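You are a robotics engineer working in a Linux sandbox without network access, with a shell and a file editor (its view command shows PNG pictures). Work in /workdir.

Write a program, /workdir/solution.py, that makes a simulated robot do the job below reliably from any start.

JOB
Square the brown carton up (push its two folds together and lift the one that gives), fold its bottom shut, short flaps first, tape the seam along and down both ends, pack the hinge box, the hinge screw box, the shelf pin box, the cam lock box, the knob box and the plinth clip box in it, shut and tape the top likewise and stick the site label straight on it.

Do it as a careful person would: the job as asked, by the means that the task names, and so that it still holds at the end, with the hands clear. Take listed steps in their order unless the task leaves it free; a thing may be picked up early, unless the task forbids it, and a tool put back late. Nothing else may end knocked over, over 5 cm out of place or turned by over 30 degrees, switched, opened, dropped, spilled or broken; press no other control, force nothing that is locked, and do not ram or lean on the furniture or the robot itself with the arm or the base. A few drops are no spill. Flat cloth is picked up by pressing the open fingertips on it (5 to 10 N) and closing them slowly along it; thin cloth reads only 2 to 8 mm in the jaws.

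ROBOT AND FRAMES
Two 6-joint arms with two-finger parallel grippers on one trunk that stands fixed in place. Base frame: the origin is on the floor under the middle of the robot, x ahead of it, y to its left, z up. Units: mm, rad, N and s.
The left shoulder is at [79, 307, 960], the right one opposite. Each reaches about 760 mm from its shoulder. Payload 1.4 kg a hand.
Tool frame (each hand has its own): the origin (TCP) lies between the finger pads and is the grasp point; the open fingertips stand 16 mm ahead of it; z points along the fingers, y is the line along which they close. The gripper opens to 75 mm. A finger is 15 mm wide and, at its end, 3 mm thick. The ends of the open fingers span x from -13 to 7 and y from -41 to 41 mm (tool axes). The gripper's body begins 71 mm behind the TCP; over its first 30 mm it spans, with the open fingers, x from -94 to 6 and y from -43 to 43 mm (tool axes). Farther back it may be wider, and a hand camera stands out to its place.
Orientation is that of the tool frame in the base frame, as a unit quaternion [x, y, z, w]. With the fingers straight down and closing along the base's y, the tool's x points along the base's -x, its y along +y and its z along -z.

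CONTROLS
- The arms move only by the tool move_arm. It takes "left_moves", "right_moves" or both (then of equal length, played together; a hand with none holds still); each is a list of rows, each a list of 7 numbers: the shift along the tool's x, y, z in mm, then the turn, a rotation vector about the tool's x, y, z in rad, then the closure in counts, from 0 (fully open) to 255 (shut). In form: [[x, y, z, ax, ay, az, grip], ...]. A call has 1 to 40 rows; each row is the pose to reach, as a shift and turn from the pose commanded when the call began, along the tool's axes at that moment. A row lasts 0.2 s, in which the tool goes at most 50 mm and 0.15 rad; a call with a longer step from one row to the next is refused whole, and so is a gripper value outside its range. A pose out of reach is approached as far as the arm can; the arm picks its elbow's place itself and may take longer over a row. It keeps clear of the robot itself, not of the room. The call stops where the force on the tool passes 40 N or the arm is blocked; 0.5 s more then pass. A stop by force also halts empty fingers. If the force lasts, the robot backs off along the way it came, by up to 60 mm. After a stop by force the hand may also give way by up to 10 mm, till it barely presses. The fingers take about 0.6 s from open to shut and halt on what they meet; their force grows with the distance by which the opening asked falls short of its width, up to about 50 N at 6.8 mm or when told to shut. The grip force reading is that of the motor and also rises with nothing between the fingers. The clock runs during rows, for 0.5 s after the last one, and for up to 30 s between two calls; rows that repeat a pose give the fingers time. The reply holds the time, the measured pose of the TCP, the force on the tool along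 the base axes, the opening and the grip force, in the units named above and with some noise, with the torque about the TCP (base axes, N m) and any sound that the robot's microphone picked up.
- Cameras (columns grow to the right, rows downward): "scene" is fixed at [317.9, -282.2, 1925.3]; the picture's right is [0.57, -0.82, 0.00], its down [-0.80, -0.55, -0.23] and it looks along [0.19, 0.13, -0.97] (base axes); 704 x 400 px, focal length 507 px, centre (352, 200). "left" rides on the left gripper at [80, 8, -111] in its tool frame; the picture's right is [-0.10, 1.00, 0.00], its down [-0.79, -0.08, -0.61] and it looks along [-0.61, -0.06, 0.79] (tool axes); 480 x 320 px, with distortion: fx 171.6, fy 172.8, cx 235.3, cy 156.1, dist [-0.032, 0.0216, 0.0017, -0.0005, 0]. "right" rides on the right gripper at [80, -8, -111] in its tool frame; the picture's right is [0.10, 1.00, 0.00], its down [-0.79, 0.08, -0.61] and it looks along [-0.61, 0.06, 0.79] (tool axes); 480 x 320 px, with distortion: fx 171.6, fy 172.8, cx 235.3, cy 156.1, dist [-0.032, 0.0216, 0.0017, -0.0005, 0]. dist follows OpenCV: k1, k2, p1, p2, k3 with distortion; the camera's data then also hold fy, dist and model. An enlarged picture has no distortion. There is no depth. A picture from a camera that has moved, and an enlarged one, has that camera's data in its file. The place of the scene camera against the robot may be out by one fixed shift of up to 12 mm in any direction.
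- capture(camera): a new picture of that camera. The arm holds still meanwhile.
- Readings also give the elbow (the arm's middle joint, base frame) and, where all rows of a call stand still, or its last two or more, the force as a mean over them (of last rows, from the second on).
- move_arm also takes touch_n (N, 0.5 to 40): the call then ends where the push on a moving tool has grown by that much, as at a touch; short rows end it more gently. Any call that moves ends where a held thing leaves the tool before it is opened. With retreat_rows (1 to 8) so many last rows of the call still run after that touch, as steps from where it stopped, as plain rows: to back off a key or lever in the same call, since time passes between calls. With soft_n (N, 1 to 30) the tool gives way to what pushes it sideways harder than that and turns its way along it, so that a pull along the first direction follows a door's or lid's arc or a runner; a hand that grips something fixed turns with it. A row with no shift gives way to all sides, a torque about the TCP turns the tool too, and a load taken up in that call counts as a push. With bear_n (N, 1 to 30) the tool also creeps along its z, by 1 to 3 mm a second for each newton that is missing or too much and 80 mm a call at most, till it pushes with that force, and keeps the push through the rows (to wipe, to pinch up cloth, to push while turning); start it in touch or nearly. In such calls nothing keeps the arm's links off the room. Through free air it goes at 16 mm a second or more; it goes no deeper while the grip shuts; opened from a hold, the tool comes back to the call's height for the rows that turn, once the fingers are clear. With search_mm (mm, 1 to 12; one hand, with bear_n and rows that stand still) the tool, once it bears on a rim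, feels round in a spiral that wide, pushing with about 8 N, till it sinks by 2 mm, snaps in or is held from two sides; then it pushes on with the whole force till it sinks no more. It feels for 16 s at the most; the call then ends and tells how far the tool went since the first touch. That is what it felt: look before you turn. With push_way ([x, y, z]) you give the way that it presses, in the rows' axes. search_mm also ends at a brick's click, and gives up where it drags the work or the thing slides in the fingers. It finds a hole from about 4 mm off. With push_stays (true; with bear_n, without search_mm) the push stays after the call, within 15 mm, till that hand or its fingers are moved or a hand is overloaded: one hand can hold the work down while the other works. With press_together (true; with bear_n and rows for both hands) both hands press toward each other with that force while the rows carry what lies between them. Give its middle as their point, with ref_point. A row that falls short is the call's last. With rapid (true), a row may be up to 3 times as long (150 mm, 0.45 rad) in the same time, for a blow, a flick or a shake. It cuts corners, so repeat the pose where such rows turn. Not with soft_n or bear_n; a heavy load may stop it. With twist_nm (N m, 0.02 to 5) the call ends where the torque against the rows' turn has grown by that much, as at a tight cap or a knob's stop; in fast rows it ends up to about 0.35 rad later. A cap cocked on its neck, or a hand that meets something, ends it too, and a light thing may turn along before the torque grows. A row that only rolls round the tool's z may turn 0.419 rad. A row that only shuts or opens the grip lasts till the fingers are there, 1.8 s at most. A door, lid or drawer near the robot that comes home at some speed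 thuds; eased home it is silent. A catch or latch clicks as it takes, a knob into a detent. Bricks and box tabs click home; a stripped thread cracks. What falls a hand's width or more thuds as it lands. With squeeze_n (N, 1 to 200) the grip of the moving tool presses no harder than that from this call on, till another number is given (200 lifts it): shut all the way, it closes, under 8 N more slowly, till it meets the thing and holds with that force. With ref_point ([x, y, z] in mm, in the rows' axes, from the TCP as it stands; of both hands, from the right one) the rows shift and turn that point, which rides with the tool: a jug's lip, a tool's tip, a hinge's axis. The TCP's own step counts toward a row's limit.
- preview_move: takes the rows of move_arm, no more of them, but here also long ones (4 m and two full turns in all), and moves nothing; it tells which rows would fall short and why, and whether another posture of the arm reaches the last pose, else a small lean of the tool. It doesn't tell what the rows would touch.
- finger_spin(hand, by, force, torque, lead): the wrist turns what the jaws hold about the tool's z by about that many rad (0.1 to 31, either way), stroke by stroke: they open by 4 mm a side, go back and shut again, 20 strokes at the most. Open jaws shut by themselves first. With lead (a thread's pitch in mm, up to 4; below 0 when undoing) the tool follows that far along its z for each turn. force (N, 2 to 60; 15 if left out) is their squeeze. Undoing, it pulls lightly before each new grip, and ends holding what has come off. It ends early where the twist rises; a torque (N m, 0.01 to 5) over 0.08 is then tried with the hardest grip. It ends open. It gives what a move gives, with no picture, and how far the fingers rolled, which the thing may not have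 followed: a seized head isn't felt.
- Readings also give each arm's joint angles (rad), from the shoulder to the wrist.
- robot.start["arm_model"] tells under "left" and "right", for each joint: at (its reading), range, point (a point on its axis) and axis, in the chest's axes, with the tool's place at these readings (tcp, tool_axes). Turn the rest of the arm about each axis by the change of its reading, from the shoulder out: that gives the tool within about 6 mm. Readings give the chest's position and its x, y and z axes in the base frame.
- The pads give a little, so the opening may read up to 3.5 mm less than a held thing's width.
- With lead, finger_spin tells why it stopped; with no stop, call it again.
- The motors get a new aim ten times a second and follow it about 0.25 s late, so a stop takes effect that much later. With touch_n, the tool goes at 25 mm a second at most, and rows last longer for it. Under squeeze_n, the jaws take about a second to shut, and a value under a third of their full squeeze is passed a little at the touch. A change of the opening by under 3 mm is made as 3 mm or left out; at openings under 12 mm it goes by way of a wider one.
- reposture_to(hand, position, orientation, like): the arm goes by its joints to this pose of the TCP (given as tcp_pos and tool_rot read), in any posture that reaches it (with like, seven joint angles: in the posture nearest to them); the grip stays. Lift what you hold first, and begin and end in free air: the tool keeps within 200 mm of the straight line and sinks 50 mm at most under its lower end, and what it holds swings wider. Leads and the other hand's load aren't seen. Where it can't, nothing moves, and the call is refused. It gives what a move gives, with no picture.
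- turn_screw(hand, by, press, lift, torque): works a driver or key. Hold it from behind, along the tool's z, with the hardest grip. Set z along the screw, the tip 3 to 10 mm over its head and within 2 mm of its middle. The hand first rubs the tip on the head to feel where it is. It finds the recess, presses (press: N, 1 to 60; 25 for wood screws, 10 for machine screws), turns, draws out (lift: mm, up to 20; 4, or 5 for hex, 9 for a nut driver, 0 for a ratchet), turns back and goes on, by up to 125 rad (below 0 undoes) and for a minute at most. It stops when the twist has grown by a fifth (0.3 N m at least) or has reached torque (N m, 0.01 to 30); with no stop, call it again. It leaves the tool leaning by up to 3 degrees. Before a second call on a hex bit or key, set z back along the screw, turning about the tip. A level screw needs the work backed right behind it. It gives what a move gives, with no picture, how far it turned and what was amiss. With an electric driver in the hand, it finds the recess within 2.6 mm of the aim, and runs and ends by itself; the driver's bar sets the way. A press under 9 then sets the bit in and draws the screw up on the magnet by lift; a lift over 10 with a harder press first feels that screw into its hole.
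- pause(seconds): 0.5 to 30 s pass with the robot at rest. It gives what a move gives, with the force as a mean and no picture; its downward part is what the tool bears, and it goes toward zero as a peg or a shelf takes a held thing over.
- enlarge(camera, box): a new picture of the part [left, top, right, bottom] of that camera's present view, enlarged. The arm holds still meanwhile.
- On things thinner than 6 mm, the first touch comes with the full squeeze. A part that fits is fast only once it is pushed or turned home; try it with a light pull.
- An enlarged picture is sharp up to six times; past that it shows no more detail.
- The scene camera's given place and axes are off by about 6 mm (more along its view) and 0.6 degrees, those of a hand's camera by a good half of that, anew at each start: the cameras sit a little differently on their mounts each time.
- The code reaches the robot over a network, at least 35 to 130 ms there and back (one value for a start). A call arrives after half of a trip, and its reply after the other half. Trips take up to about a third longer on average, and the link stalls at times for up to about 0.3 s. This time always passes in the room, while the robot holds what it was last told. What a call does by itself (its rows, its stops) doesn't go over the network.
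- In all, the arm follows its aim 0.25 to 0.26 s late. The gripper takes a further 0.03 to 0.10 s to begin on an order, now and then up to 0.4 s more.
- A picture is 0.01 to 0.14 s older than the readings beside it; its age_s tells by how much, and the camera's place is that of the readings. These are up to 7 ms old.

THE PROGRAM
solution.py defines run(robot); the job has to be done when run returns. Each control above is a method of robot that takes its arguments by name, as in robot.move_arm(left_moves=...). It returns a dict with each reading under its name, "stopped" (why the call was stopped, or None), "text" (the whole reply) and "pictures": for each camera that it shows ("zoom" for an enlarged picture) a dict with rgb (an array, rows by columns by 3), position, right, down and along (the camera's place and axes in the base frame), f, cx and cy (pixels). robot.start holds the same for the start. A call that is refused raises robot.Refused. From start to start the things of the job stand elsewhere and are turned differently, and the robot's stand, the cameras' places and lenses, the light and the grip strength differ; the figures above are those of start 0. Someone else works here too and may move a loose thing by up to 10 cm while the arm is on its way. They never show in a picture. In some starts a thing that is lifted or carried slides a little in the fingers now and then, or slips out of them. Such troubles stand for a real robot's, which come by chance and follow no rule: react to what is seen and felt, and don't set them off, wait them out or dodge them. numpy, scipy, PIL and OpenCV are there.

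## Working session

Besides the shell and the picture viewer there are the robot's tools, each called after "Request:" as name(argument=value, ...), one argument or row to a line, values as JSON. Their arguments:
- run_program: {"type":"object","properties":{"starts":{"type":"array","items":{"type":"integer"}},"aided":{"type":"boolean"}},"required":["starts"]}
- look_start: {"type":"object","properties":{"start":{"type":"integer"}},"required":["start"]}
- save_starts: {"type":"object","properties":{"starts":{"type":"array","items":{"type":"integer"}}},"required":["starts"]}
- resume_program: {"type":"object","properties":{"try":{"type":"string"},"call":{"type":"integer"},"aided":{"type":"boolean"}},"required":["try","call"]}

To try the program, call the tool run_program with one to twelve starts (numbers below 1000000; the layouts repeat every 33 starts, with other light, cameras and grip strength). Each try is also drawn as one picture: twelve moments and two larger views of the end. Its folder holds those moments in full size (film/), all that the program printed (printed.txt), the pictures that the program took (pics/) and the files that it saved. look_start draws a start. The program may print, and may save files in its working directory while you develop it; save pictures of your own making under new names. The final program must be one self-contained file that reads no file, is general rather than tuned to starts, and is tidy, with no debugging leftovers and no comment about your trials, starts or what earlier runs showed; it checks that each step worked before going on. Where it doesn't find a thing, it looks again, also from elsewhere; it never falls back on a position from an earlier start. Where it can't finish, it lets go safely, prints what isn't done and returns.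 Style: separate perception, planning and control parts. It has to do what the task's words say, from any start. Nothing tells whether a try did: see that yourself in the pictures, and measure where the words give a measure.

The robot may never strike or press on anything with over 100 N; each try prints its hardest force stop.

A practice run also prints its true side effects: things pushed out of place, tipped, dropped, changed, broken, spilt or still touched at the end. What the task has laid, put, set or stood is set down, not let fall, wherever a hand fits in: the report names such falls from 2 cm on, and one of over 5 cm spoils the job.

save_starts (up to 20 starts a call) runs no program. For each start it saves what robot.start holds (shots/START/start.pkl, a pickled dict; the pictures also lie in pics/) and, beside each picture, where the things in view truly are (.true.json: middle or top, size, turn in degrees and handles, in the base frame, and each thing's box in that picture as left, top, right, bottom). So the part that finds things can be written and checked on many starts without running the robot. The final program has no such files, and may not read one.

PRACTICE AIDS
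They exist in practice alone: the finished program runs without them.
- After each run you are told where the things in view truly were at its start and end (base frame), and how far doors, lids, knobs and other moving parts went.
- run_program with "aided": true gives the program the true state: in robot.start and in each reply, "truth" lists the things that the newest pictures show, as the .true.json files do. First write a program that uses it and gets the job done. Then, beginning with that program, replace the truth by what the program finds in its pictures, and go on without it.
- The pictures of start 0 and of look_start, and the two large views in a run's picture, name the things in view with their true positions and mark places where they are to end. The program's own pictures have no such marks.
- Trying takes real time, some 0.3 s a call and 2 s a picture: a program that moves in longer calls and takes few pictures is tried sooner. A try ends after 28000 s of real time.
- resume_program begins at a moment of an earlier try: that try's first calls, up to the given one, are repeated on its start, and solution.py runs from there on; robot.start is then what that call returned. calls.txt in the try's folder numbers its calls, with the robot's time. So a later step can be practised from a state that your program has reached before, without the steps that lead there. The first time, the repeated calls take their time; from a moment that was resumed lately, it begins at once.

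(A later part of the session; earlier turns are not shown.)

```bash
cd /workdir; ls dev; wc -l dev/[a-z]_*.py solution.py; ls runs | tail -20; ls runs/102_start25 | head -80
```

```text
a_geometry.py
b_arm.py
build.py
c_space.py
d_vision.py
devtools.py
dry.py
e_things.py
ed.py
exp
f_calibration.py
g_moves.py
h_planner.py
l.sh
l2.sh
lay_check.py
layouts.pkl
m.sh
m_rig.py
mklay.py
mkw.py
n_lookout.py
off.py
p1.py
p2.py
p3.py
p_skills.py
q1.py
q2.py
q3.py
q4.py
q5.py
s1.py
show.sh
sy.sh
synth.py
t.py
t2.py
t3.py
t4.py
t5.py
worlds.pkl
z_job.py
   140 dev/a_geometry.py
   143 dev/b_arm.py
   163 dev/c_space.py
   222 dev/d_vision.py
   470 dev/e_things.py
    95 dev/f_calibration.py
   630 dev/g_moves.py
   345 dev/h_planner.py
   206 dev/m_rig.py
   210 dev/n_lookout.py
   619 dev/p_skills.py
    90 dev/z_job.py
  3294 solution.py
  6627 total
099_start26
099_start27
099_start28
099_start29
099_start30
099_start31
100_start22
100_start23
100_start24
100_start25
100_start26
100_start27
100_start28
100_start29
101_start28
101_start31
102_start25
102_start28
102_start31
102_start6
calls.txt
cp_01.pkl
cp_02.pkl
cp_03.pkl
cp_04.pkl
cp_05.pkl
cp_06.pkl
cp_07.pkl
cp_08.pkl
cp_09.pkl
cp_10.pkl
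cp_11.pkl
cp_12.pkl
cp_13.pkl
film
film.png
log.txt
peek_0142.jpg
peek_0144.jpg
peek_0147.jpg
peek_0150.jpg
peek_0162.jpg
peek_0164.jpg
peek_0179.jpg
peek_0200.jpg
peek_0212.jpg
peek_0277.jpg
peek_0297.jpg
peek_0356.jpg
peek_0370.jpg
peek_0397.jpg
peek_0424.jpg
peek_0452.jpg
peek_0573.jpg
pics
printed.txt
saw_0062.jpg
saw_0062.pkl
saw_0066.jpg
saw_0066.pkl
saw_0074.jpg
saw_0074.pkl
saw_0079.jpg
saw_0079.pkl
saw_0085.jpg
saw_0085.pkl
saw_0090.jpg
saw_0090.pkl
saw_0106.jpg
saw_0106.pkl
saw_0110.jpg
saw_0110.pkl
saw_0118.jpg
saw_0118.pkl
saw_0122.jpg
saw_0122.pkl
saw_0130.jpg
saw_0130.pkl
saw_0137.jpg
saw_0137.pkl
saw_0154.jpg
saw_0154.pkl
saw_0160.jpg
saw_0160.pkl
saw_0168.jpg
saw_0168.pkl
saw_0174.jpg
saw_0174.pkl
saw_0184.jpg
saw_0184.pkl
saw_0190.jpg
saw_0190.pkl
saw_0197.jpg
saw_0197.pkl
saw_0205.jpg
saw_0205.pkl
saw_0216.jpg
saw_0216.pkl
saw_0225.jpg
saw_0225.pkl
```

```bash
cd /workdir/dev; cat z_job.py
```

```text
# ======================================================================================
# The job
# ======================================================================================

class Job:
    """Does the steps in their order, each until it has worked."""

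    def __init__(self, robot):
        self.rig, self.world = Rig(robot), World()
        self.eyes = Lookout(self.rig, self.world)
        self.planner = Planner({side: hand.arm for side, hand in self.rig.hands.items()}, self.world)
        self.equip()  # dev
    def equip(self):  # dev
        self.squarer, self.turner, self.taper = Squarer(self), Turner(self), Taper(self)
        self.folder, self.packer, self.labeller = Folder(self), Packer(self), Labeller(self)

    def persist(self, step, look_again=None, attempts=4):
        """Do a step; after a trouble let go, look again and have another go."""
        hands = [hand for hand in self.rig.hands.values() if not hand.busy]
        for left in reversed(range(attempts)):
            try:
                return step()
            except Trouble as trouble:
                log('TROUBLE', self.rig.robot.n, trouble); peek()  # dev
                Skill(self).recover(hands)
                if not left or any(hand.thing and not hand.holds(hand.thing) for hand in self.rig.hands.values()):
                    raise
                print(f"Trying again, since {trouble}.")
                if isinstance(trouble, Barred):
                    self.eyes.clear_away([hand for hand in hands if not hand.busy])
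                if look_again:
                    look_again()

    def seal(self):
        if not self.world.carton.sealed:
            self.turner.straighten()
            self.folder.shut()
            self.taper.tape()

    def withdraw(self):
        self.eyes.clear_away(self.rig.hands.values())

    def steps(self):
        """For each step: what it is for, the step, how to look again after a trouble, and how often to try."""
        turner, folder, taper = self.turner, self.folder, self.taper
        carton, gun, label = (functools.partial(self.eyes.find, thing)
                              for thing in (self.world.carton, self.world.gun, self.world.label))

        def closing(end):
            steps = turner.straighten, folder.bend_short_flaps, folder.tuck_left_flap, folder.crease_far_flap
            return [*((f"fold the {end}", step, folder.look_again, 3) for step in steps),
                    (f"tape the {end}", self.seal, folder.look_again, 4)]

        return [("find the things", self.eyes.survey, None, 2),
                ("square the carton up", self.squarer.square, self.squarer.look_again, 7),
                ("stand the carton up", turner.stand_up, carton, 4),
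                ("lay the tape gun ready", taper.park_gun, gun, 4),
                *closing("bottom"),
                ("lay the tape gun ready", taper.retrieve_gun, gun, 4),
                *(("turn the carton over", step, carton, 4)
                  for step in (turner.lay_down, turner.stand_up, turner.straighten)),
                ("pack the boxes", self.packer.pack, None, 1),
                *closing("top"),
                ("stick the label on", self.labeller.stick, label, 3),
                ("smooth the label down", self.labeller.smooth, carton, 3),
                ("put the tape gun back", taper.return_gun, gun, 4),
                ("take the hands away", self.withdraw, None, 2)]

    def run(self):
        steps = self.steps()
        for done, (_, *step) in enumerate(steps):
            if not dev_step(self, done, step[0]): continue  # dev
            try:
                self.persist(*step)
            except Exception as trouble:
                log('GAVE UP', self.rig.robot.n, trouble if isinstance(trouble, Trouble) else traceback.format_exc())  # dev
                with contextlib.suppress(Trouble):
                    Skill(self).recover(self.rig.hands.values())
                    self.withdraw()
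                undone = dict.fromkeys(purpose for purpose, *_ in steps[done:])
                print(f"Stopped, since {trouble}. Not done: {', '.join(undone)}.")
                return
        print("The carton is packed, taped and labelled.")


def run(robot):
    return begin(robot).run()  # dev
    Job(robot).run()
```

```bash
cd /workdir/dev; cat p_skills.py | sed -n 1,330p
```

```text
# ======================================================================================
# Control: the steps of the job
# ======================================================================================

class Skill:
    """What all steps of the job have in common."""

    def __init__(self, job):
        self.job, self.rig, self.world, self.eyes, self.planner = job, job.rig, job.world, job.eyes, job.planner
        self.carton, self.gun, self.left, self.right = job.world.carton, job.world.gun, job.rig.left, job.rig.right

    def approach(self, thing, *manoeuvres, among_boxes=False):
        """Go to where the manoeuvres begin, look at the thing once more and shift them to match."""
        before, middle = thing.place, thing.corners().mean(0)
        log('plan', *map(dm, manoeuvres))  # dev
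        if ease_of_all(*manoeuvres) < 0:
            raise Trouble(f"the hands have no room to work on the {thing.name}")
        self.line_up(manoeuvres, middle)
        stood = [hand.aim for hand in self.rig.hands.values()]
        self.eyes.find(thing)
        shift, angle = before.gap(thing.place)
        if shift > 12 or angle > 6 * DEG:
            raise Trouble(f"the {thing.name} is not where it was")
        if among_boxes and self.eyes.boxes_moved():
            raise Trouble("a box is not where it was")
        if stood != [hand.aim for hand in self.rig.hands.values()]:
            self.line_up(manoeuvres, middle)
        return [each.varied(frame=thing.place @ before.inv() @ each.frame) for each in manoeuvres]

    def line_up(self, manoeuvres, point):
        """Take the hands to where the manoeuvres begin; an idle hand gives way and watches a point."""
        first, second = (self.rig.hands[side] for side in (manoeuvres[0].side, other(manoeuvres[0].side)))
        if not second.busy:
            self.eyes.give_way(second, point, manoeuvres[0].balls(first.arm))
        for manoeuvre in manoeuvres:
            self.rig.travel(self.rig.hands[manoeuvre.side], manoeuvre.outline()[0], self.world.blocks())

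    def together(self, plans, speed, steps_of):
        self.rig.move(speed, settle=2, **{plan.side: steps_of(plan) for plan in plans})

    def slide(self, thing, *plans):
        """Press fingertips on a thing and draw it over the table."""
        plans = self.approach(thing, *plans)
        self.together(plans, 60, lambda plan: [plan.at(0, 0), plan.at(0, 0, 6)])
        self.together(plans, 60, lambda plan: [plan.at(0, 0, 6, 1.7), plan.at(1, 0, 6, 2.3)])
        thing.place = plans[0].goal @ plans[0].frame.inv() @ thing.place
        self.together(plans, 60, lambda plan: [plan.at(1, 0, 6), plan.at(1, 0), plan.at(1, 50)])

    def look_at_carton(self, spread_doubt=1.0, flap_doubt=3.0, **expected):
        """Locate the carton, whose spread and flaps may differ by so many degrees from what is expected."""
        vars(self.carton).update(expected, doubt=np.append(spread_doubt, np.broadcast_to(flap_doubt, 4)) * DEG)
        self.eyes.find(self.carton)
        self.carton.doubt = np.minimum(self.carton.doubt, 3 * DEG)
        carton_truth()  # dev

    def pinch(self, hand, step, squeeze, way_back):
        """Shut the fingers on a flap."""
        self.rig.move(20, settle=4, squeeze_n=squeeze, **{hand.side: step})
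        if not 1.5 < hand.gap < 7:
            self.rig.move(100, **{hand.side: [40.0, 40.0, *way_back]})
            raise Trouble("the fingers missed the flap")

    def pick(self, thing, grasp, up):
        """Take hold of a thing and lift it; returns the grasp as it was made."""
        return self.lift(thing, self.seize(thing, grasp), up)

    def seize(self, thing, grasp):
        grasp, = self.approach(thing, grasp)
        hand = self.rig.hands[grasp.side]
        self.rig.move(100, settle=1, **{hand.side: grasp.at(0, grasp.opening)})
        self.rig.move(15, settle=4, squeeze_n=grasp.squeeze, **{hand.side: grasp.at(0, SHUT)})
        if not hand.holds(thing):
            self.rig.move(**{hand.side: [grasp.opening] * 3 + grasp.outline()[:1]})
            raise Trouble(f"the fingers did not close on the {thing.name} as they should")
        thing.taken_from, thing.loose = thing.home, False
        hand.take(thing, grasp)
        return grasp

    def lift(self, thing, grasp, up):
        hand = self.rig.hands[grasp.side]
        self.rig.move(70, **{hand.side: grasp.at(up, SHUT)})
        st('lifted', [hand.side])  # dev
        if not hand.holds(thing):
            raise Trouble(f"the {thing.name} slipped out of the fingers")
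        return grasp

    def put(self, thing, grasp):
        """From above the grasp's frame: set the thing down there, rise and see that it lies there."""
        hand = self.rig.hands[grasp.side]
        self.rig.move(70, settle=2, **{hand.side: grasp.at(-1, SHUT)})
        hand.set_free()
        thing.loose, thing.place = True, grasp.frame
        self.rig.move(**{hand.side: [grasp.at(0, SHUT), *[grasp.opening] * 3, grasp.outline()[0]]})
        self.eyes.find(thing)

    def bring(self, thing, grasp):
        self.rig.travel(self.rig.hands[grasp.side], grasp.at(grasp.rise, SHUT), self.world.blocks())
        self.put(thing, grasp)

    def recover(self, hands):
        """After a trouble: stop pushing, back off, and put what is still held back where it was taken."""
        for hand in hands:
            if hand.thing and not hand.holds(hand.thing):
                hand.thing.fell(hand.place_of_load(self.world.height))
                hand.set_free()
        self.rig.stop_pushing(hands)
        empty = [hand for hand in hands if not hand.thing]
        for hand in empty:
            self.rig.let_go(hand)
        for hand in hands:
            if hand.thing:
                self.put_back(hand, empty)

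    def put_back(self, hand, idle_hands):
        """Put what a hand holds where it was taken, or else lower it till it rests on something."""
        for _ in range(2):
            with contextlib.suppress(Trouble):
                self.bring(hand.thing, hand.grasp)
            if not hand.thing:
                return
            self.eyes.clear_away(idle_hands)
        with contextlib.suppress(Trouble):
            drop = hand.at.p[2] - self.world.height - 25
            self.rig.move(25, touch_n=12, **{hand.side: hand.at.moved(-EZ * drop)})
        hand.thing.fell(hand.place_of_load(self.world.height))
        self.rig.let_go(hand)


class Squarer(Skill):
    """Opens the flat carton into a square tube."""

    def __init__(self, job):
        super().__init__(job)
        self.height, self.push, self.good_enough = 8.5, 18.0, Planner.GOOD

    def square(self):
        while self.carton.spread < Carton.STILL_FLAT and self.make_room():
            pass
        anchor, fork, _ = self.planner.squaring()
        fork, anchor = self.approach(self.carton, fork, anchor, among_boxes=True)
        self.rig.move(80, left=anchor.landing(), right=fork.entry())
        if self.carton.spread < Carton.STILL_FLAT:
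            self.pop(anchor, fork)
        self.overbend(anchor, fork)
        self.look_at_carton(15)
        if self.carton.spread < 82 * DEG:
            raise Trouble("the carton springs back")

    def look_again(self):
        """After a trouble the carton may stand open by any angle."""
        self.carton.doubt = vec(10, 1, 1, 1, 1) * DEG
        self.carton.other_states = [self.carton.opened(spread * DEG, 0) for spread in (2, 20, 40, 65, 90)]
        self.eyes.find(self.carton)
        self.carton.doubt = np.minimum(self.carton.doubt, 2 * DEG)

    def make_room(self):
        """Move the gun and the flat carton if the hands need it; True if the carton should be judged again."""
        gun_place, carton_place = self.planner.making_room(self.good_enough)
        if gun_place:
            self.job.taper.lay_gun(gun_place)
        if carton_place:
            self.slide(self.carton, *self.planner.sliding(carton_place))
            self.look_at_carton(1, 0.5)
        self.good_enough /= 3
        return carton_place and self.good_enough > 0.04

    def bend(self, anchor, fork, spreads, **state):
        pushes = [max(0.0, fork.force(spread)[0] - 1.5) for spread in spreads]
        self.rig.move(80, settle=2, left=[anchor.at(0, 0, push, 8, **state) for push in pushes],
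                      right=[fork.on(spread, shifted=state.get("shifted", 0), down=1) for spread in spreads])

    def pop(self, anchor, fork):
        """Push the two folds together and lift the right one; what is felt sets the next attempt."""
        _, y, z = self.meet_fold(fork)
        self.rig.move(60, left=anchor.at(0, 0, 7, 9), right=fork.at(y, z, 9))
        flat = self.span()
        log('   flat', flat, fork.frame.inv() @ self.right.at @ Fork.PAD_END, fork.frame.inv() @ self.left.at @ TIP_CORNER)  # dev
        if flat > 385:
            self.rig.move(60, settle=5, left=[anchor.at(0, 0, push - 1, 10) for push in (9, self.push)],
                          right=[fork.at(y, z + 24, push, 0.5 - push / 18) for push in (9, self.push)])
        if self.span() < 380:
            self.height -= 1.5
            raise Trouble("a finger slipped over the fold")
        self.bend(anchor, fork, (20, 28, 36, 45))
        log('   span', flat - self.span())  # dev
        if not 7 < flat - self.span() < 32:
            self.height, self.push = self.height + 0.9, min(self.push + 4, 26)
            raise Trouble("the carton did not open")
        vars(self.carton).update(vars(self.carton.opened(40 * DEG, 0)))

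    def span(self):
        return np.linalg.norm(self.right.at @ Fork.PAD_END - self.left.at @ TIP_CORNER)

    def meet_fold(self, fork):
        """Feel for the table, then bring the fingertip against the end of the fold; returns where it is."""
        def tip_after(*points):
            self.rig.move(40, settle=2, right=[fork.at(*point) for point in points])
            return fork.frame.inv() @ self.right.at @ Fork.PAD_END

        wanted = tip_after((-306, 8), (-306, -3, 0, -3))[2] + self.height
        aimed = 2 * wanted - tip_after((-306, wanted), (-297, wanted))[2]
        return tip_after((-280, aimed))

    def overbend(self, anchor, fork):
        """Bend the walls well past square, since they spring back."""
        spread = max(75.0, self.carton.spread / DEG)
        self.bend(anchor, fork, np.linspace(self.carton.spread / DEG, spread, 5))
        fork = fork.seated(self.right.at, spread)
        vars(self.carton).update(vars(self.carton.opened(88 * DEG, fork.shift)))
        self.rig.move(40, 0.2, left=anchor.shifting(),
                      right=[fork.on(spread, 0.8, share, down=1) for share in (0, 0, 0.8, 1, 1)])
        self.bend(anchor, fork, (90, 100, 108), shifted=1, clear=1)
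        fork = fork.seated(self.right.at, 108)
        self.rig.move(150, left=[anchor.at(0, 0, 0, 5, 1, 1), *anchor.leaving()], right=fork.on(108, 0.4, 1, down=6))
        self.rig.move(80, settle=30, right=[fork.on(each, 0.4, 1, down=5) for each in (115, 123, 131, 139)])
        easing = (135, 0), (120, 0), (105, 2), (90, 8), (85, 50)
        self.rig.move(80, right=[fork.on(each, 0, 1, off) for each, off in easing])


class Turner(Skill):
    """Stands the carton up and lays it down."""

    def stand_up(self):
        if not self.carton.lying:
            return
        plan, = self.approach(self.carton, self.planner.standing_up(self.carton), among_boxes=True)
        self.carton.other_states = [self.carton.supposed(lying=False, place=plan.frame.stepped(plan.landing))]
        self.rig.move(100, right=plan.entry() + plan.hooking())
        self.pinch(self.right, plan.pinch(), 25, plan.hooking()[::-1] + plan.entry()[::-1])
        self.expect(self.carton.supposed(lying=False, place=plan.goal.stepped(plan.landing)))
        self.rig.move(120, settle=3, right=plan.carrying())
        self.rig.move(35, settle=2, right=plan.tipping())
        self.rig.move(80, right=plan.leaving())
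        self.look_at_carton(8, 10)
        if self.carton.lying:
            raise Trouble("the carton did not stand up")

    def lay_down(self):
        if self.carton.lying:
            return
        plans = self.approach(self.carton, *self.planner.laying_down(), among_boxes=True)
        self.together(plans, 40, lambda plan: [plan.at(0, 0, off=12), plan.at(0, 0, off=-2), plan.at(0, 0, push=6)])
        self.expect(self.carton.laid_down(plans[0].goal))
        self.together(plans, 100, lambda plan: plan.lifting(6))
        st('hang'); peek()  # dev
        self.together(plans, 80, lambda plan: plan.lowering(6))
        self.together(plans, 80, lambda plan: [plan.at(1, 90), plan.at(1, 90, off=40)])
        self.look_at_carton(2, 5)
        if not self.carton.lying:
            raise Trouble("the carton did not lie down")

    def expect(self, state):
        """The carton should get into this state, but it may stay as it is."""
        vars(self.carton).update(vars(state), other_states=(self.carton.supposed(),))

    def straighten(self):
        """Draw the standing carton back to its work place if it has strayed from there."""
        drag = self.planner.dragging()
        if drag and drag.ease > 0.2:
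            drag, = self.approach(self.carton, drag)
            hand, goal = self.rig.hands[drag.side], drag.at(1, 0, SHUT).pose
            self.rig.move(100, **{hand.side: drag.at(0, 0, 45)})
            self.pinch(hand, drag.at(0, 0, SHUT), 35, drag.outline()[:1])
            self.rig.move(40, 0.2, settle=2, **{hand.side: goal})
            self.rig.move(40, 0.2, settle=2, **{hand.side: goal @ hand.at.inv() @ goal})
            self.carton.place = drag.goal @ drag.frame.inv() @ self.carton.place
            self.rig.move(120, **{hand.side: [goal, 45.0, 45.0, drag.outline()[-1]]})
            self.look_at_carton(3, 5)


class Folder(Skill):
    """Folds the flaps of the end that faces up, the short ones first."""

    def look_again(self):
        """After a trouble, long flaps that nothing holds have sprung up, and any flap may be partly bent."""
        if self.carton.taped:
            return self.look_at_carton()
        doubt = vec(6, 20, 20, 15, 15) * DEG
        sprung = np.minimum(self.carton.flaps, vec(90, 90, 51, 51) * DEG)
        vars(self.carton).update(doubt=doubt, other_states=(self.carton.supposed(flaps=sprung, doubt=doubt),))
        self.eyes.find(self.carton)
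        self.carton.doubt = np.minimum(doubt, 3 * DEG)

    def plan(self, kind, flap, **given):
        return self.planner.suit(kind(self.carton.crease(flap), **given), self.carton)

    def bend_short_flaps(self):
        right, left = self.approach(self.carton, self.plan(RightFlap, Carton.RIGHT), self.plan(LeftFlap, Carton.LEFT))
        straddle = self.plan(Straddle, Carton.RIGHT, inward=1)
        log('plan', dm(straddle))  # dev
        self.rig.move(100, left=left.backing(), right=right.entry())
        self.pinch(self.right, right.on(0, 0, SHUT), 25, right.entry()[:1])
        self.rig.move(60, 0.4, right=right.bending())
        self.rig.move(60, settle=3, right=right.pushing())
        st('right flap'); peek()  # dev
        self.rig.move(80, right=[*right.leaving(), *straddle.entry(), straddle.bracing()])
        st('braced'); peek()  # dev
        self.rig.move(100, left=left.rising())
        rows = left.folding()
        self.rig.move(60, settle=3, left=[left.at(*row) for row in rows],
                      right=[straddle.bracing(row[2]) for row in rows])
        st('left flap'); peek()  # dev
        self.rig.move(100, left=left.leaving(), right=straddle.bracing())
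        if not self.carton.other_end_shut:
            self.rig.move(30, settle=5, right=[straddle.at(*row) for row in Straddle.SQUEEZING[3:]])
            st('squeezed', ['right']); peek()  # dev
        self.rig.move(100, right=[straddle.at(*row) for row in Straddle.LEAVING])
        self.carton.flaps = vec(64, 64 if self.carton.other_end_shut else 82, 0, 0) * DEG
        self.look_at_carton(4, (10, 10, 3, 3))

    def tuck_left_flap(self):
        """Overbend the left flap so that it stays down by itself."""
        straddle, = self.approach(self.carton, self.plan(Straddle, Carton.LEFT, inward=-1))
        self.rig.move(80, right=[straddle.at(*row) for row in Straddle.SQUEEZING[:3]])
        st('straddle', ['right']); peek()  # dev
        self.rig.move(30, settle=5, right=[straddle.at(*row) for row in Straddle.SQUEEZING[3:]])
        st('squeezed', ['right']); peek()  # dev
        self.rig.move(100, right=[straddle.at(*row) for row in Straddle.LEAVING])
        self.carton.flaps[Carton.LEFT] = 82 * DEG
        self.look_at_carton(4, (10, 3, 3, 3))

    def long_flap(self, kind, which):
        return self.plan(kind, which, start=self.carton.flaps[which] / DEG)

    def crease_far_flap(self):
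        """Where the right flap can't be overbent, the right hand keeps it down till the far flap reaches over it."""
        flap = self.long_flap(FarFlap, Carton.FAR)
        if self.carton.other_end_shut:
```

```bash
cd /workdir/dev; cat p_skills.py | sed -n 330,620p
```

```text
        if self.carton.other_end_shut:
            hold, flap = self.approach(self.carton, self.plan(HoldDown, Carton.RIGHT), flap)
            self.take_flap(flap)
            self.rig.move(60, settle=1, right=[hold.at(35), hold.at(0, 4)])
            self.rig.move(80, left=flap.bending(flap.start, 45))
            st('far 45'); peek()  # dev
            self.rig.move(100, right=[hold.at(0), hold.at(100)])
            self.finish_crease(flap, 45)
        else:
            self.eyes.watch(self.right, self.carton.top().p)
            flap, = self.approach(self.carton, flap)
            self.take_flap(flap)
            self.finish_crease(flap, flap.start)

    def take_flap(self, flap):
        self.rig.move(100, left=flap.at(flap.start, 40))
        self.pinch(self.left, flap.at(flap.start), 35, flap.outline()[:1])
        self.rig.move(80, left=flap.at(flap.start, down=10))

    def finish_crease(self, flap, angle):
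        self.rig.move(80, settle=3, left=flap.bending(angle, 80))
        st('80', ['left']); peek()  # dev
        self.rig.move(80, left=[flap.at(each, down=down) for each, down in ((70, 8), (60, 5), (50, 2), (40, 0))])
        self.rig.move(100, left=[20.0, 20.0, flap.outline()[-1]])
        self.carton.flaps[[Carton.RIGHT, Carton.FAR]] = 84 * DEG, 40 * DEG
        self.look_at_carton(3, (3, 3, 10, 10))

    def shut(self):
        """Bring both long flaps down; the left hand stays pressing them."""
        if self.carton.flaps[2:].min() > 72 * DEG:
            press, = self.approach(self.carton, Press(self.carton.top()))
            self.rig.move(100, settle=1, left=press.outline())
        else:
            clasp, press = self.clasp(), Press(self.carton.top())
            self.rig.travel(self.left, press.at(40), self.world.blocks())
            self.rig.move(100, settle=1, left=press.outline()[1:], right=[clasp.at(0, force, 45) for force in (19, 0)])
            self.rig.move(right=clasp.at(60, 0, 45))
        self.left.busy, self.right.busy = True, False
        st('pressed', ['left']); log('   press', press.frame.inv() @ self.left.at @ TIP_CORNER); peek()  # dev
        if (press.frame.inv() @ self.left.at @ TIP_CORNER)[2] > 10:
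            raise Trouble("the long flaps do not lie flat")

    def clasp(self):
        """The right hand takes both long flaps down and holds them flat; the left one helps if they stand high."""
        clasp = self.planner.suit(Clasp(self.carton.top()), self.carton)
        if self.carton.flaps[2:].min() > 46 * DEG:
            clasp, = self.approach(self.carton, clasp)
            self.rig.move(60, right=[clasp.at(*row) for row in ((48, 0), (30, 6), (17, 12))])
        else:
            clasp = self.hand_over(*self.approach(self.carton, clasp, self.long_flap(NearFlap, Carton.NEAR)))
        self.rig.move(60, settle=1, right=clasp.at(0, 19, 45))
        st('flat')  # dev
        self.right.busy = True
        self.look_at_carton(3, 2, flaps=np.full(4, math.pi / 2))
        if self.eyes.long_flap_stands():
            raise Trouble("a long flap got away")
        return clasp

    def hand_over(self, clasp, flap):
        """The left hand folds the near flap and lets go when the right hand bears on both long flaps."""
        self.take_flap(flap)
        self.rig.move(80, left=flap.bending(flap.start, flap.end))
        self.left.busy, self.carton.flaps[Carton.NEAR] = True, flap.end * DEG
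        self.look_at_carton(3, 2)
        clasp, self.left.busy = clasp.varied(frame=self.carton.top(), slant=0.3), False
        self.rig.travel(self.right, clasp.at(100), self.world.blocks())
        self.rig.move(60, settle=2, right=[clasp.at(*row) for row in ((48, 0), (32, 6), (17, 8))])
        st('clasp'); peek()  # dev
        self.rig.move(100, left=[flap.at(flap.end), 20.0, flap.outline()[-1]], right=clasp.at(17, 14))
        return clasp


class Taper(Skill):
    """Handles the tape gun."""

    seen_in_hand = None

    def lay_gun(self, goal):
        carry = self.pick(self.gun, self.planner.carrying_gun(goal), 18).laying()
        self.rig.move(80, right=carry.at(18, SHUT))
        self.put(self.gun, carry)

    def park_gun(self):
        for _ in range(3):
            if place := self.planner.gun_parking():
                self.lay_gun(place)
            if not place or self.planner.holding_gun(self.gun.place).ease > 0.3:
                break
        self.gun.fallen = False

    def retrieve_gun(self):
        if self.gun.fallen:
            self.eyes.find(self.gun)
            self.park_gun()

    def return_gun(self):
        self.retrieve_gun()
        self.lay_gun(self.planner.gun_return())
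        shift, angle = self.gun.place.gap(self.gun.home)
        if shift > 43 or angle > 26 * DEG:
            raise Trouble("the tape gun does not lie as it was found")

    def tape(self):
        hold = self.job.persist(self.take_gun, functools.partial(self.eyes.find, self.gun))
        stroke, steady = self.start_strip(hold)
        stroke = self.lead(stroke, Stroke.FIRST_CORNER, Stroke.FIRST_HALF[0])
        stroke, first_laid = self.roll(stroke, Stroke.FIRST_HALF, -EZ * Stroke.TOP_PUSH)
        self.carton.taped |= self.rig.heard.count("rip") >= 3
        if not self.carton.taped:
            raise Trouble("the tape did not stick to the flaps")
        self.rig.move(120, settle=1, left=steady.entry())
        stroke, second_laid = self.roll(stroke, Stroke.SECOND_HALF, -EZ * Stroke.TOP_PUSH)
        stroke = self.lead(stroke, Stroke.LAST_CORNER, Stroke.SINKING[0])
        stroke, end_laid = self.roll(stroke, Stroke.SINKING, -EY * Stroke.WALL_PUSH)
        self.rig.move(60, right=[stroke.at(*row) for row in Stroke.CUTTING])
        self.carton.sealed = first_laid and second_laid and end_laid
        self.rig.move(100, right=[stroke.at(*row) for row in Stroke.LEAVING])
        self.rig.move(120, left=[steady.at(0), steady.at(60)])
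        self.left.busy = False
        self.bring(self.gun, hold)
        if not self.carton.sealed:
            raise Trouble("the strip of tape has a gap")

    def take_gun(self):
        self.retrieve_gun()
        if self.planner.holding_gun(self.gun.place).ease < 0.3:
            self.park_gun()
        hold = self.seize(self.gun, self.planner.holding_gun(self.gun.place))
        self.seen_in_hand = self.eyes.gun_in_hand(hold.grasp().inv())
        self.lift(self.gun, hold, hold.rise)
        self.line_up([self.planner.taping(hold.grasp())], self.carton.top().p)
        return hold

    def present_grasp(self, grasp):
        """The grasp, changed by as much as the gun has slid in the fingers since it was last seen."""
        before, self.seen_in_hand = self.seen_in_hand, self.eyes.gun_in_hand(self.seen_in_hand)
        return grasp @ before @ self.seen_in_hand.inv()

    def start_strip(self, hold):
        """Tape the right wall; returns the stroke and the way to steady the carton for its second half."""
        self.approach(self.carton, self.planner.taping(hold.grasp()))
        stroke = self.planner.taping(self.present_grasp(hold.grasp()))
        steady = self.planner.steadying(stroke, self.carton)
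        log('plan', dm(stroke), dm(steady))  # dev
        if min(stroke.ease, steady.ease + 0.5) < 0:
            raise Trouble("the hands have no room to run the tape")
        self.rig.move(60, right=[stroke.outline()[0], stroke.at(*Stroke.RISING[0])])
        stroke, laid = self.roll(stroke, Stroke.RISING, EY * Stroke.WALL_PUSH)
        if not laid:
            raise Trouble("the tape did not stick")
        return stroke, steady

    def lead(self, stroke, rows, landing):
        """Take the roller round a corner; returns the stroke suited to where the gun and the carton then are."""
        self.rig.move(60, settle=1, right=[self.right.at, *(stroke.at(*row) for row in rows)])
        stroke = stroke.varied(grasp=self.present_grasp(stroke.grasp))
        _, yielded, higher = self.carton.top().inv() @ stroke.frame.p
        if abs(yielded) > 8:
            self.look_at_carton()
            stroke = stroke.varied(frame=self.carton.top().moved(EZ * higher))
        self.rig.move(60, right=[stroke.at(*rows[-1]), stroke.at(*landing)])
        return stroke

    def roll(self, stroke, rows, force):
        """Roll along a face, trimming the aim of the soft arm.

        Returns the stroke shifted to where the face was felt, and whether tape was heard to run out unbroken.
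        """
        way, trim = force / np.linalg.norm(force), np.zeros(3)
        self.rig.heard.clear()
        for row in rows:
            self.rig.move(60, right=stroke.at(*row, force, trim))
            error = stroke.roller(self.right.at) - (0, *row[:2])
            log('   roller', row, 'arms', round(Obstacles(World.STAND[:1], self.left.balls()).gaps(self.right.balls()[:-14]).min()), round(Obstacles(World.STAND[:1], self.left.balls()).gaps(self.right.balls()[-14:]).min()), I(error), 'trim', I(trim), 'push', stroke.frame.R.T @ self.right.push(stroke.grasp.inv() @ Gun.ROLLER))  # dev
            if np.abs(error).max() > 24:
                raise Trouble("the gun's roller has lost its way")
            stroke = stroke.varied(frame=stroke.frame.stepped(way * np.clip(error @ way, -8, 4)))
            trim = trim - 0.5 * (error - way * (error @ way))
        return stroke, "rip" in self.rig.heard and "snap" not in self.rig.heard


class Packer(Skill):
    """Puts the boxes into the carton."""

    box = tried_at = None

    def pack(self):
        for _ in range(4 * len(self.world.boxes)):
            if not self.world.loose_boxes():
                return
            self.job.persist(self.pack_next, self.look_again, 5)
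        raise Trouble("a box cannot be brought within the right hand's reach")

    def look_again(self):
        """The box that was being handled may have fallen into the carton, onto its end or against another."""
        box = self.box
        if box.loose and self.carton.surrounds(box.place.p):
            box.loose = False
            self.carton.contents += (box,)
        elif box.loose:
            self.job.persist(functools.partial(self.eyes.find, box), self.topple)
            box.misses = box.misses + 1 if box.place.gap(self.tried_at)[0] < 25 else 0
        self.eyes.boxes_moved()

    def topple(self):
        self.eyes.glimpse(self.box)
        sweep = self.planner.sweeping(self.box)
        log('plan', dm(sweep), sweep.side, sweep.course, I(self.box.place.p))  # dev
        if sweep.ease > 0:
            self.line_up([sweep], self.box.place.p)
            self.rig.move(60, **{sweep.side: sweep.outline()[1:]})
            self.box.place = self.box.place.moved(50 * vec(cos(sweep.course), sin(sweep.course), 0))

    def pack_next(self):
        """Stow the next box, or bring it to a place from which it can be stowed."""
        if not self.world.loose_boxes():
            return
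        grasp, *laying = self.planner.next_box()
        self.box, self.tried_at = grasp.box, grasp.box.place
        if isinstance(grasp, Nudge):
            self.slide(self.box, grasp)
            self.box.misses = 0
            self.eyes.find(self.box)
        elif laying:
            hand, idle = self.rig.hands[grasp.side], self.rig.hands[other(grasp.side)]
            self.eyes.give_way(idle, laying[0].frame.p, np.vstack([each.balls(hand.arm) for each in (grasp, *laying)]))
            self.pick(grasp.box, grasp, grasp.rise)
            self.bring(grasp.box, *laying)
        else:
            self.stow(self.pick(grasp.box, grasp, grasp.rise))

    def stow(self, grasp):
        box, opening = grasp.box, grasp.box.width + 6
        stow, = self.job.persist(lambda: self.approach(self.carton, self.planner.stowing(grasp)))
        self.rig.move(120, right=stow.at(45, SHUT))
        self.rig.move(50, settle=1, right=stow.at(-3, SHUT))
        st('down', ['right']); log('   off', stow.frame.R.T @ (self.right.at.p - stow.at(0, SHUT).pose.p))  # dev
        if not self.right.holds(box) or self.right.at.gap(stow.at(0, SHUT).pose)[0] > 16:
            self.rig.move(120, right=[stow.at(45, SHUT), stow.above(SHUT)])
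            raise Trouble(f"the {box.name} did not get down to its place in the carton")
        self.right.set_free()
        box.place = stow.frame @ stow.slot
        self.carton.contents += (box,)
        self.rig.move(120, right=[stow.at(0, SHUT), *[opening] * 3, stow.at(45, opening), stow.above(opening)])
        view = self.eyes.view("right"); cv2.imwrite(f'peek_{self.rig.robot.n:04d}.jpg', overlay(view, self.carton.contents)); t = self.rig.robot.truth.get(box.name)  # dev
        log('   missing', box.missing_from(view), 'slot', I(box.place.p), round(box.place.yaw / DEG), t and (t['centre'], t['yaw'], t.get('tilt')))  # dev


class Labeller(Skill):
    """Sticks the label on the shut carton."""

    def stick(self):
        label = self.world.label
        if not label.loose:
            return
        grasp, laying = self.planner.labelling()
        hand = self.rig.hands[grasp.side]
        self.pick(label, grasp, grasp.rise)
        laying = self.lined_up(*self.approach(self.carton, laying))
        self.rig.move(40, settle=1, **{hand.side: [laying.outline()[0], *laying.lowering()]})
        hand.set_free()
        st('laid', [hand.side]); peek(laying.frame.p + (0, 0, 75), 100)  # dev
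        self.rig.move(40, **{hand.side: [12.0] * 3 + laying.leaving()})

    def lined_up(self, laying):
        """The manoeuvre, shifted and turned by as much as the label is seen to hang off its course."""
        self.rig.hands[laying.side].load = Load()
        expected = laying.frame.stepped(laying.hover())
        hanging = HangingLabel(expected, laying.pitch)
        idle = self.rig.hands[other(laying.side)]
        self.eyes.watch(idle, hanging.corners().mean(0), distance=250, slope=42, bearing=90)
        self.eyes.find(hanging)
        if expected.gap(hanging.place)[1] < 2.2 * DEG:
            hanging.place = Pose(hanging.place.p, expected.R)
        self.world.label.place = laying.frame
        return laying.varied(frame=expected @ hanging.place.inv() @ laying.frame)

    def smooth(self):
        label = self.world.label
        self.eyes.find(label)
        dab, = self.approach(self.carton, self.planner.dabbing())
        self.rig.move(90, right=[*dab.dabs(), dab.outline()[0]])
        self.eyes.watch(self.right, dab.frame.p)
        self.eyes.find(self.carton)
        self.eyes.find(label)
        corners = self.carton.top().inv() @ label.corners()
        askew = abs(wrap(label.place.yaw - self.carton.place.yaw - math.pi / 2, math.pi))
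        log('   label', I(corners.mean(0)), askew / DEG, {k: v for k, v in self.rig.robot.truth.get('site label', {}).items() if k != 'box'})  # dev
        if askew > 5 * DEG or np.any(np.abs(corners[:, :2]) > (Carton.HALF_WIDTH + 2, Carton.HALF_LENGTH)):
            print(f"Not done well: the label is {askew / DEG:.0f} degrees askew or reaches over an edge.")
```

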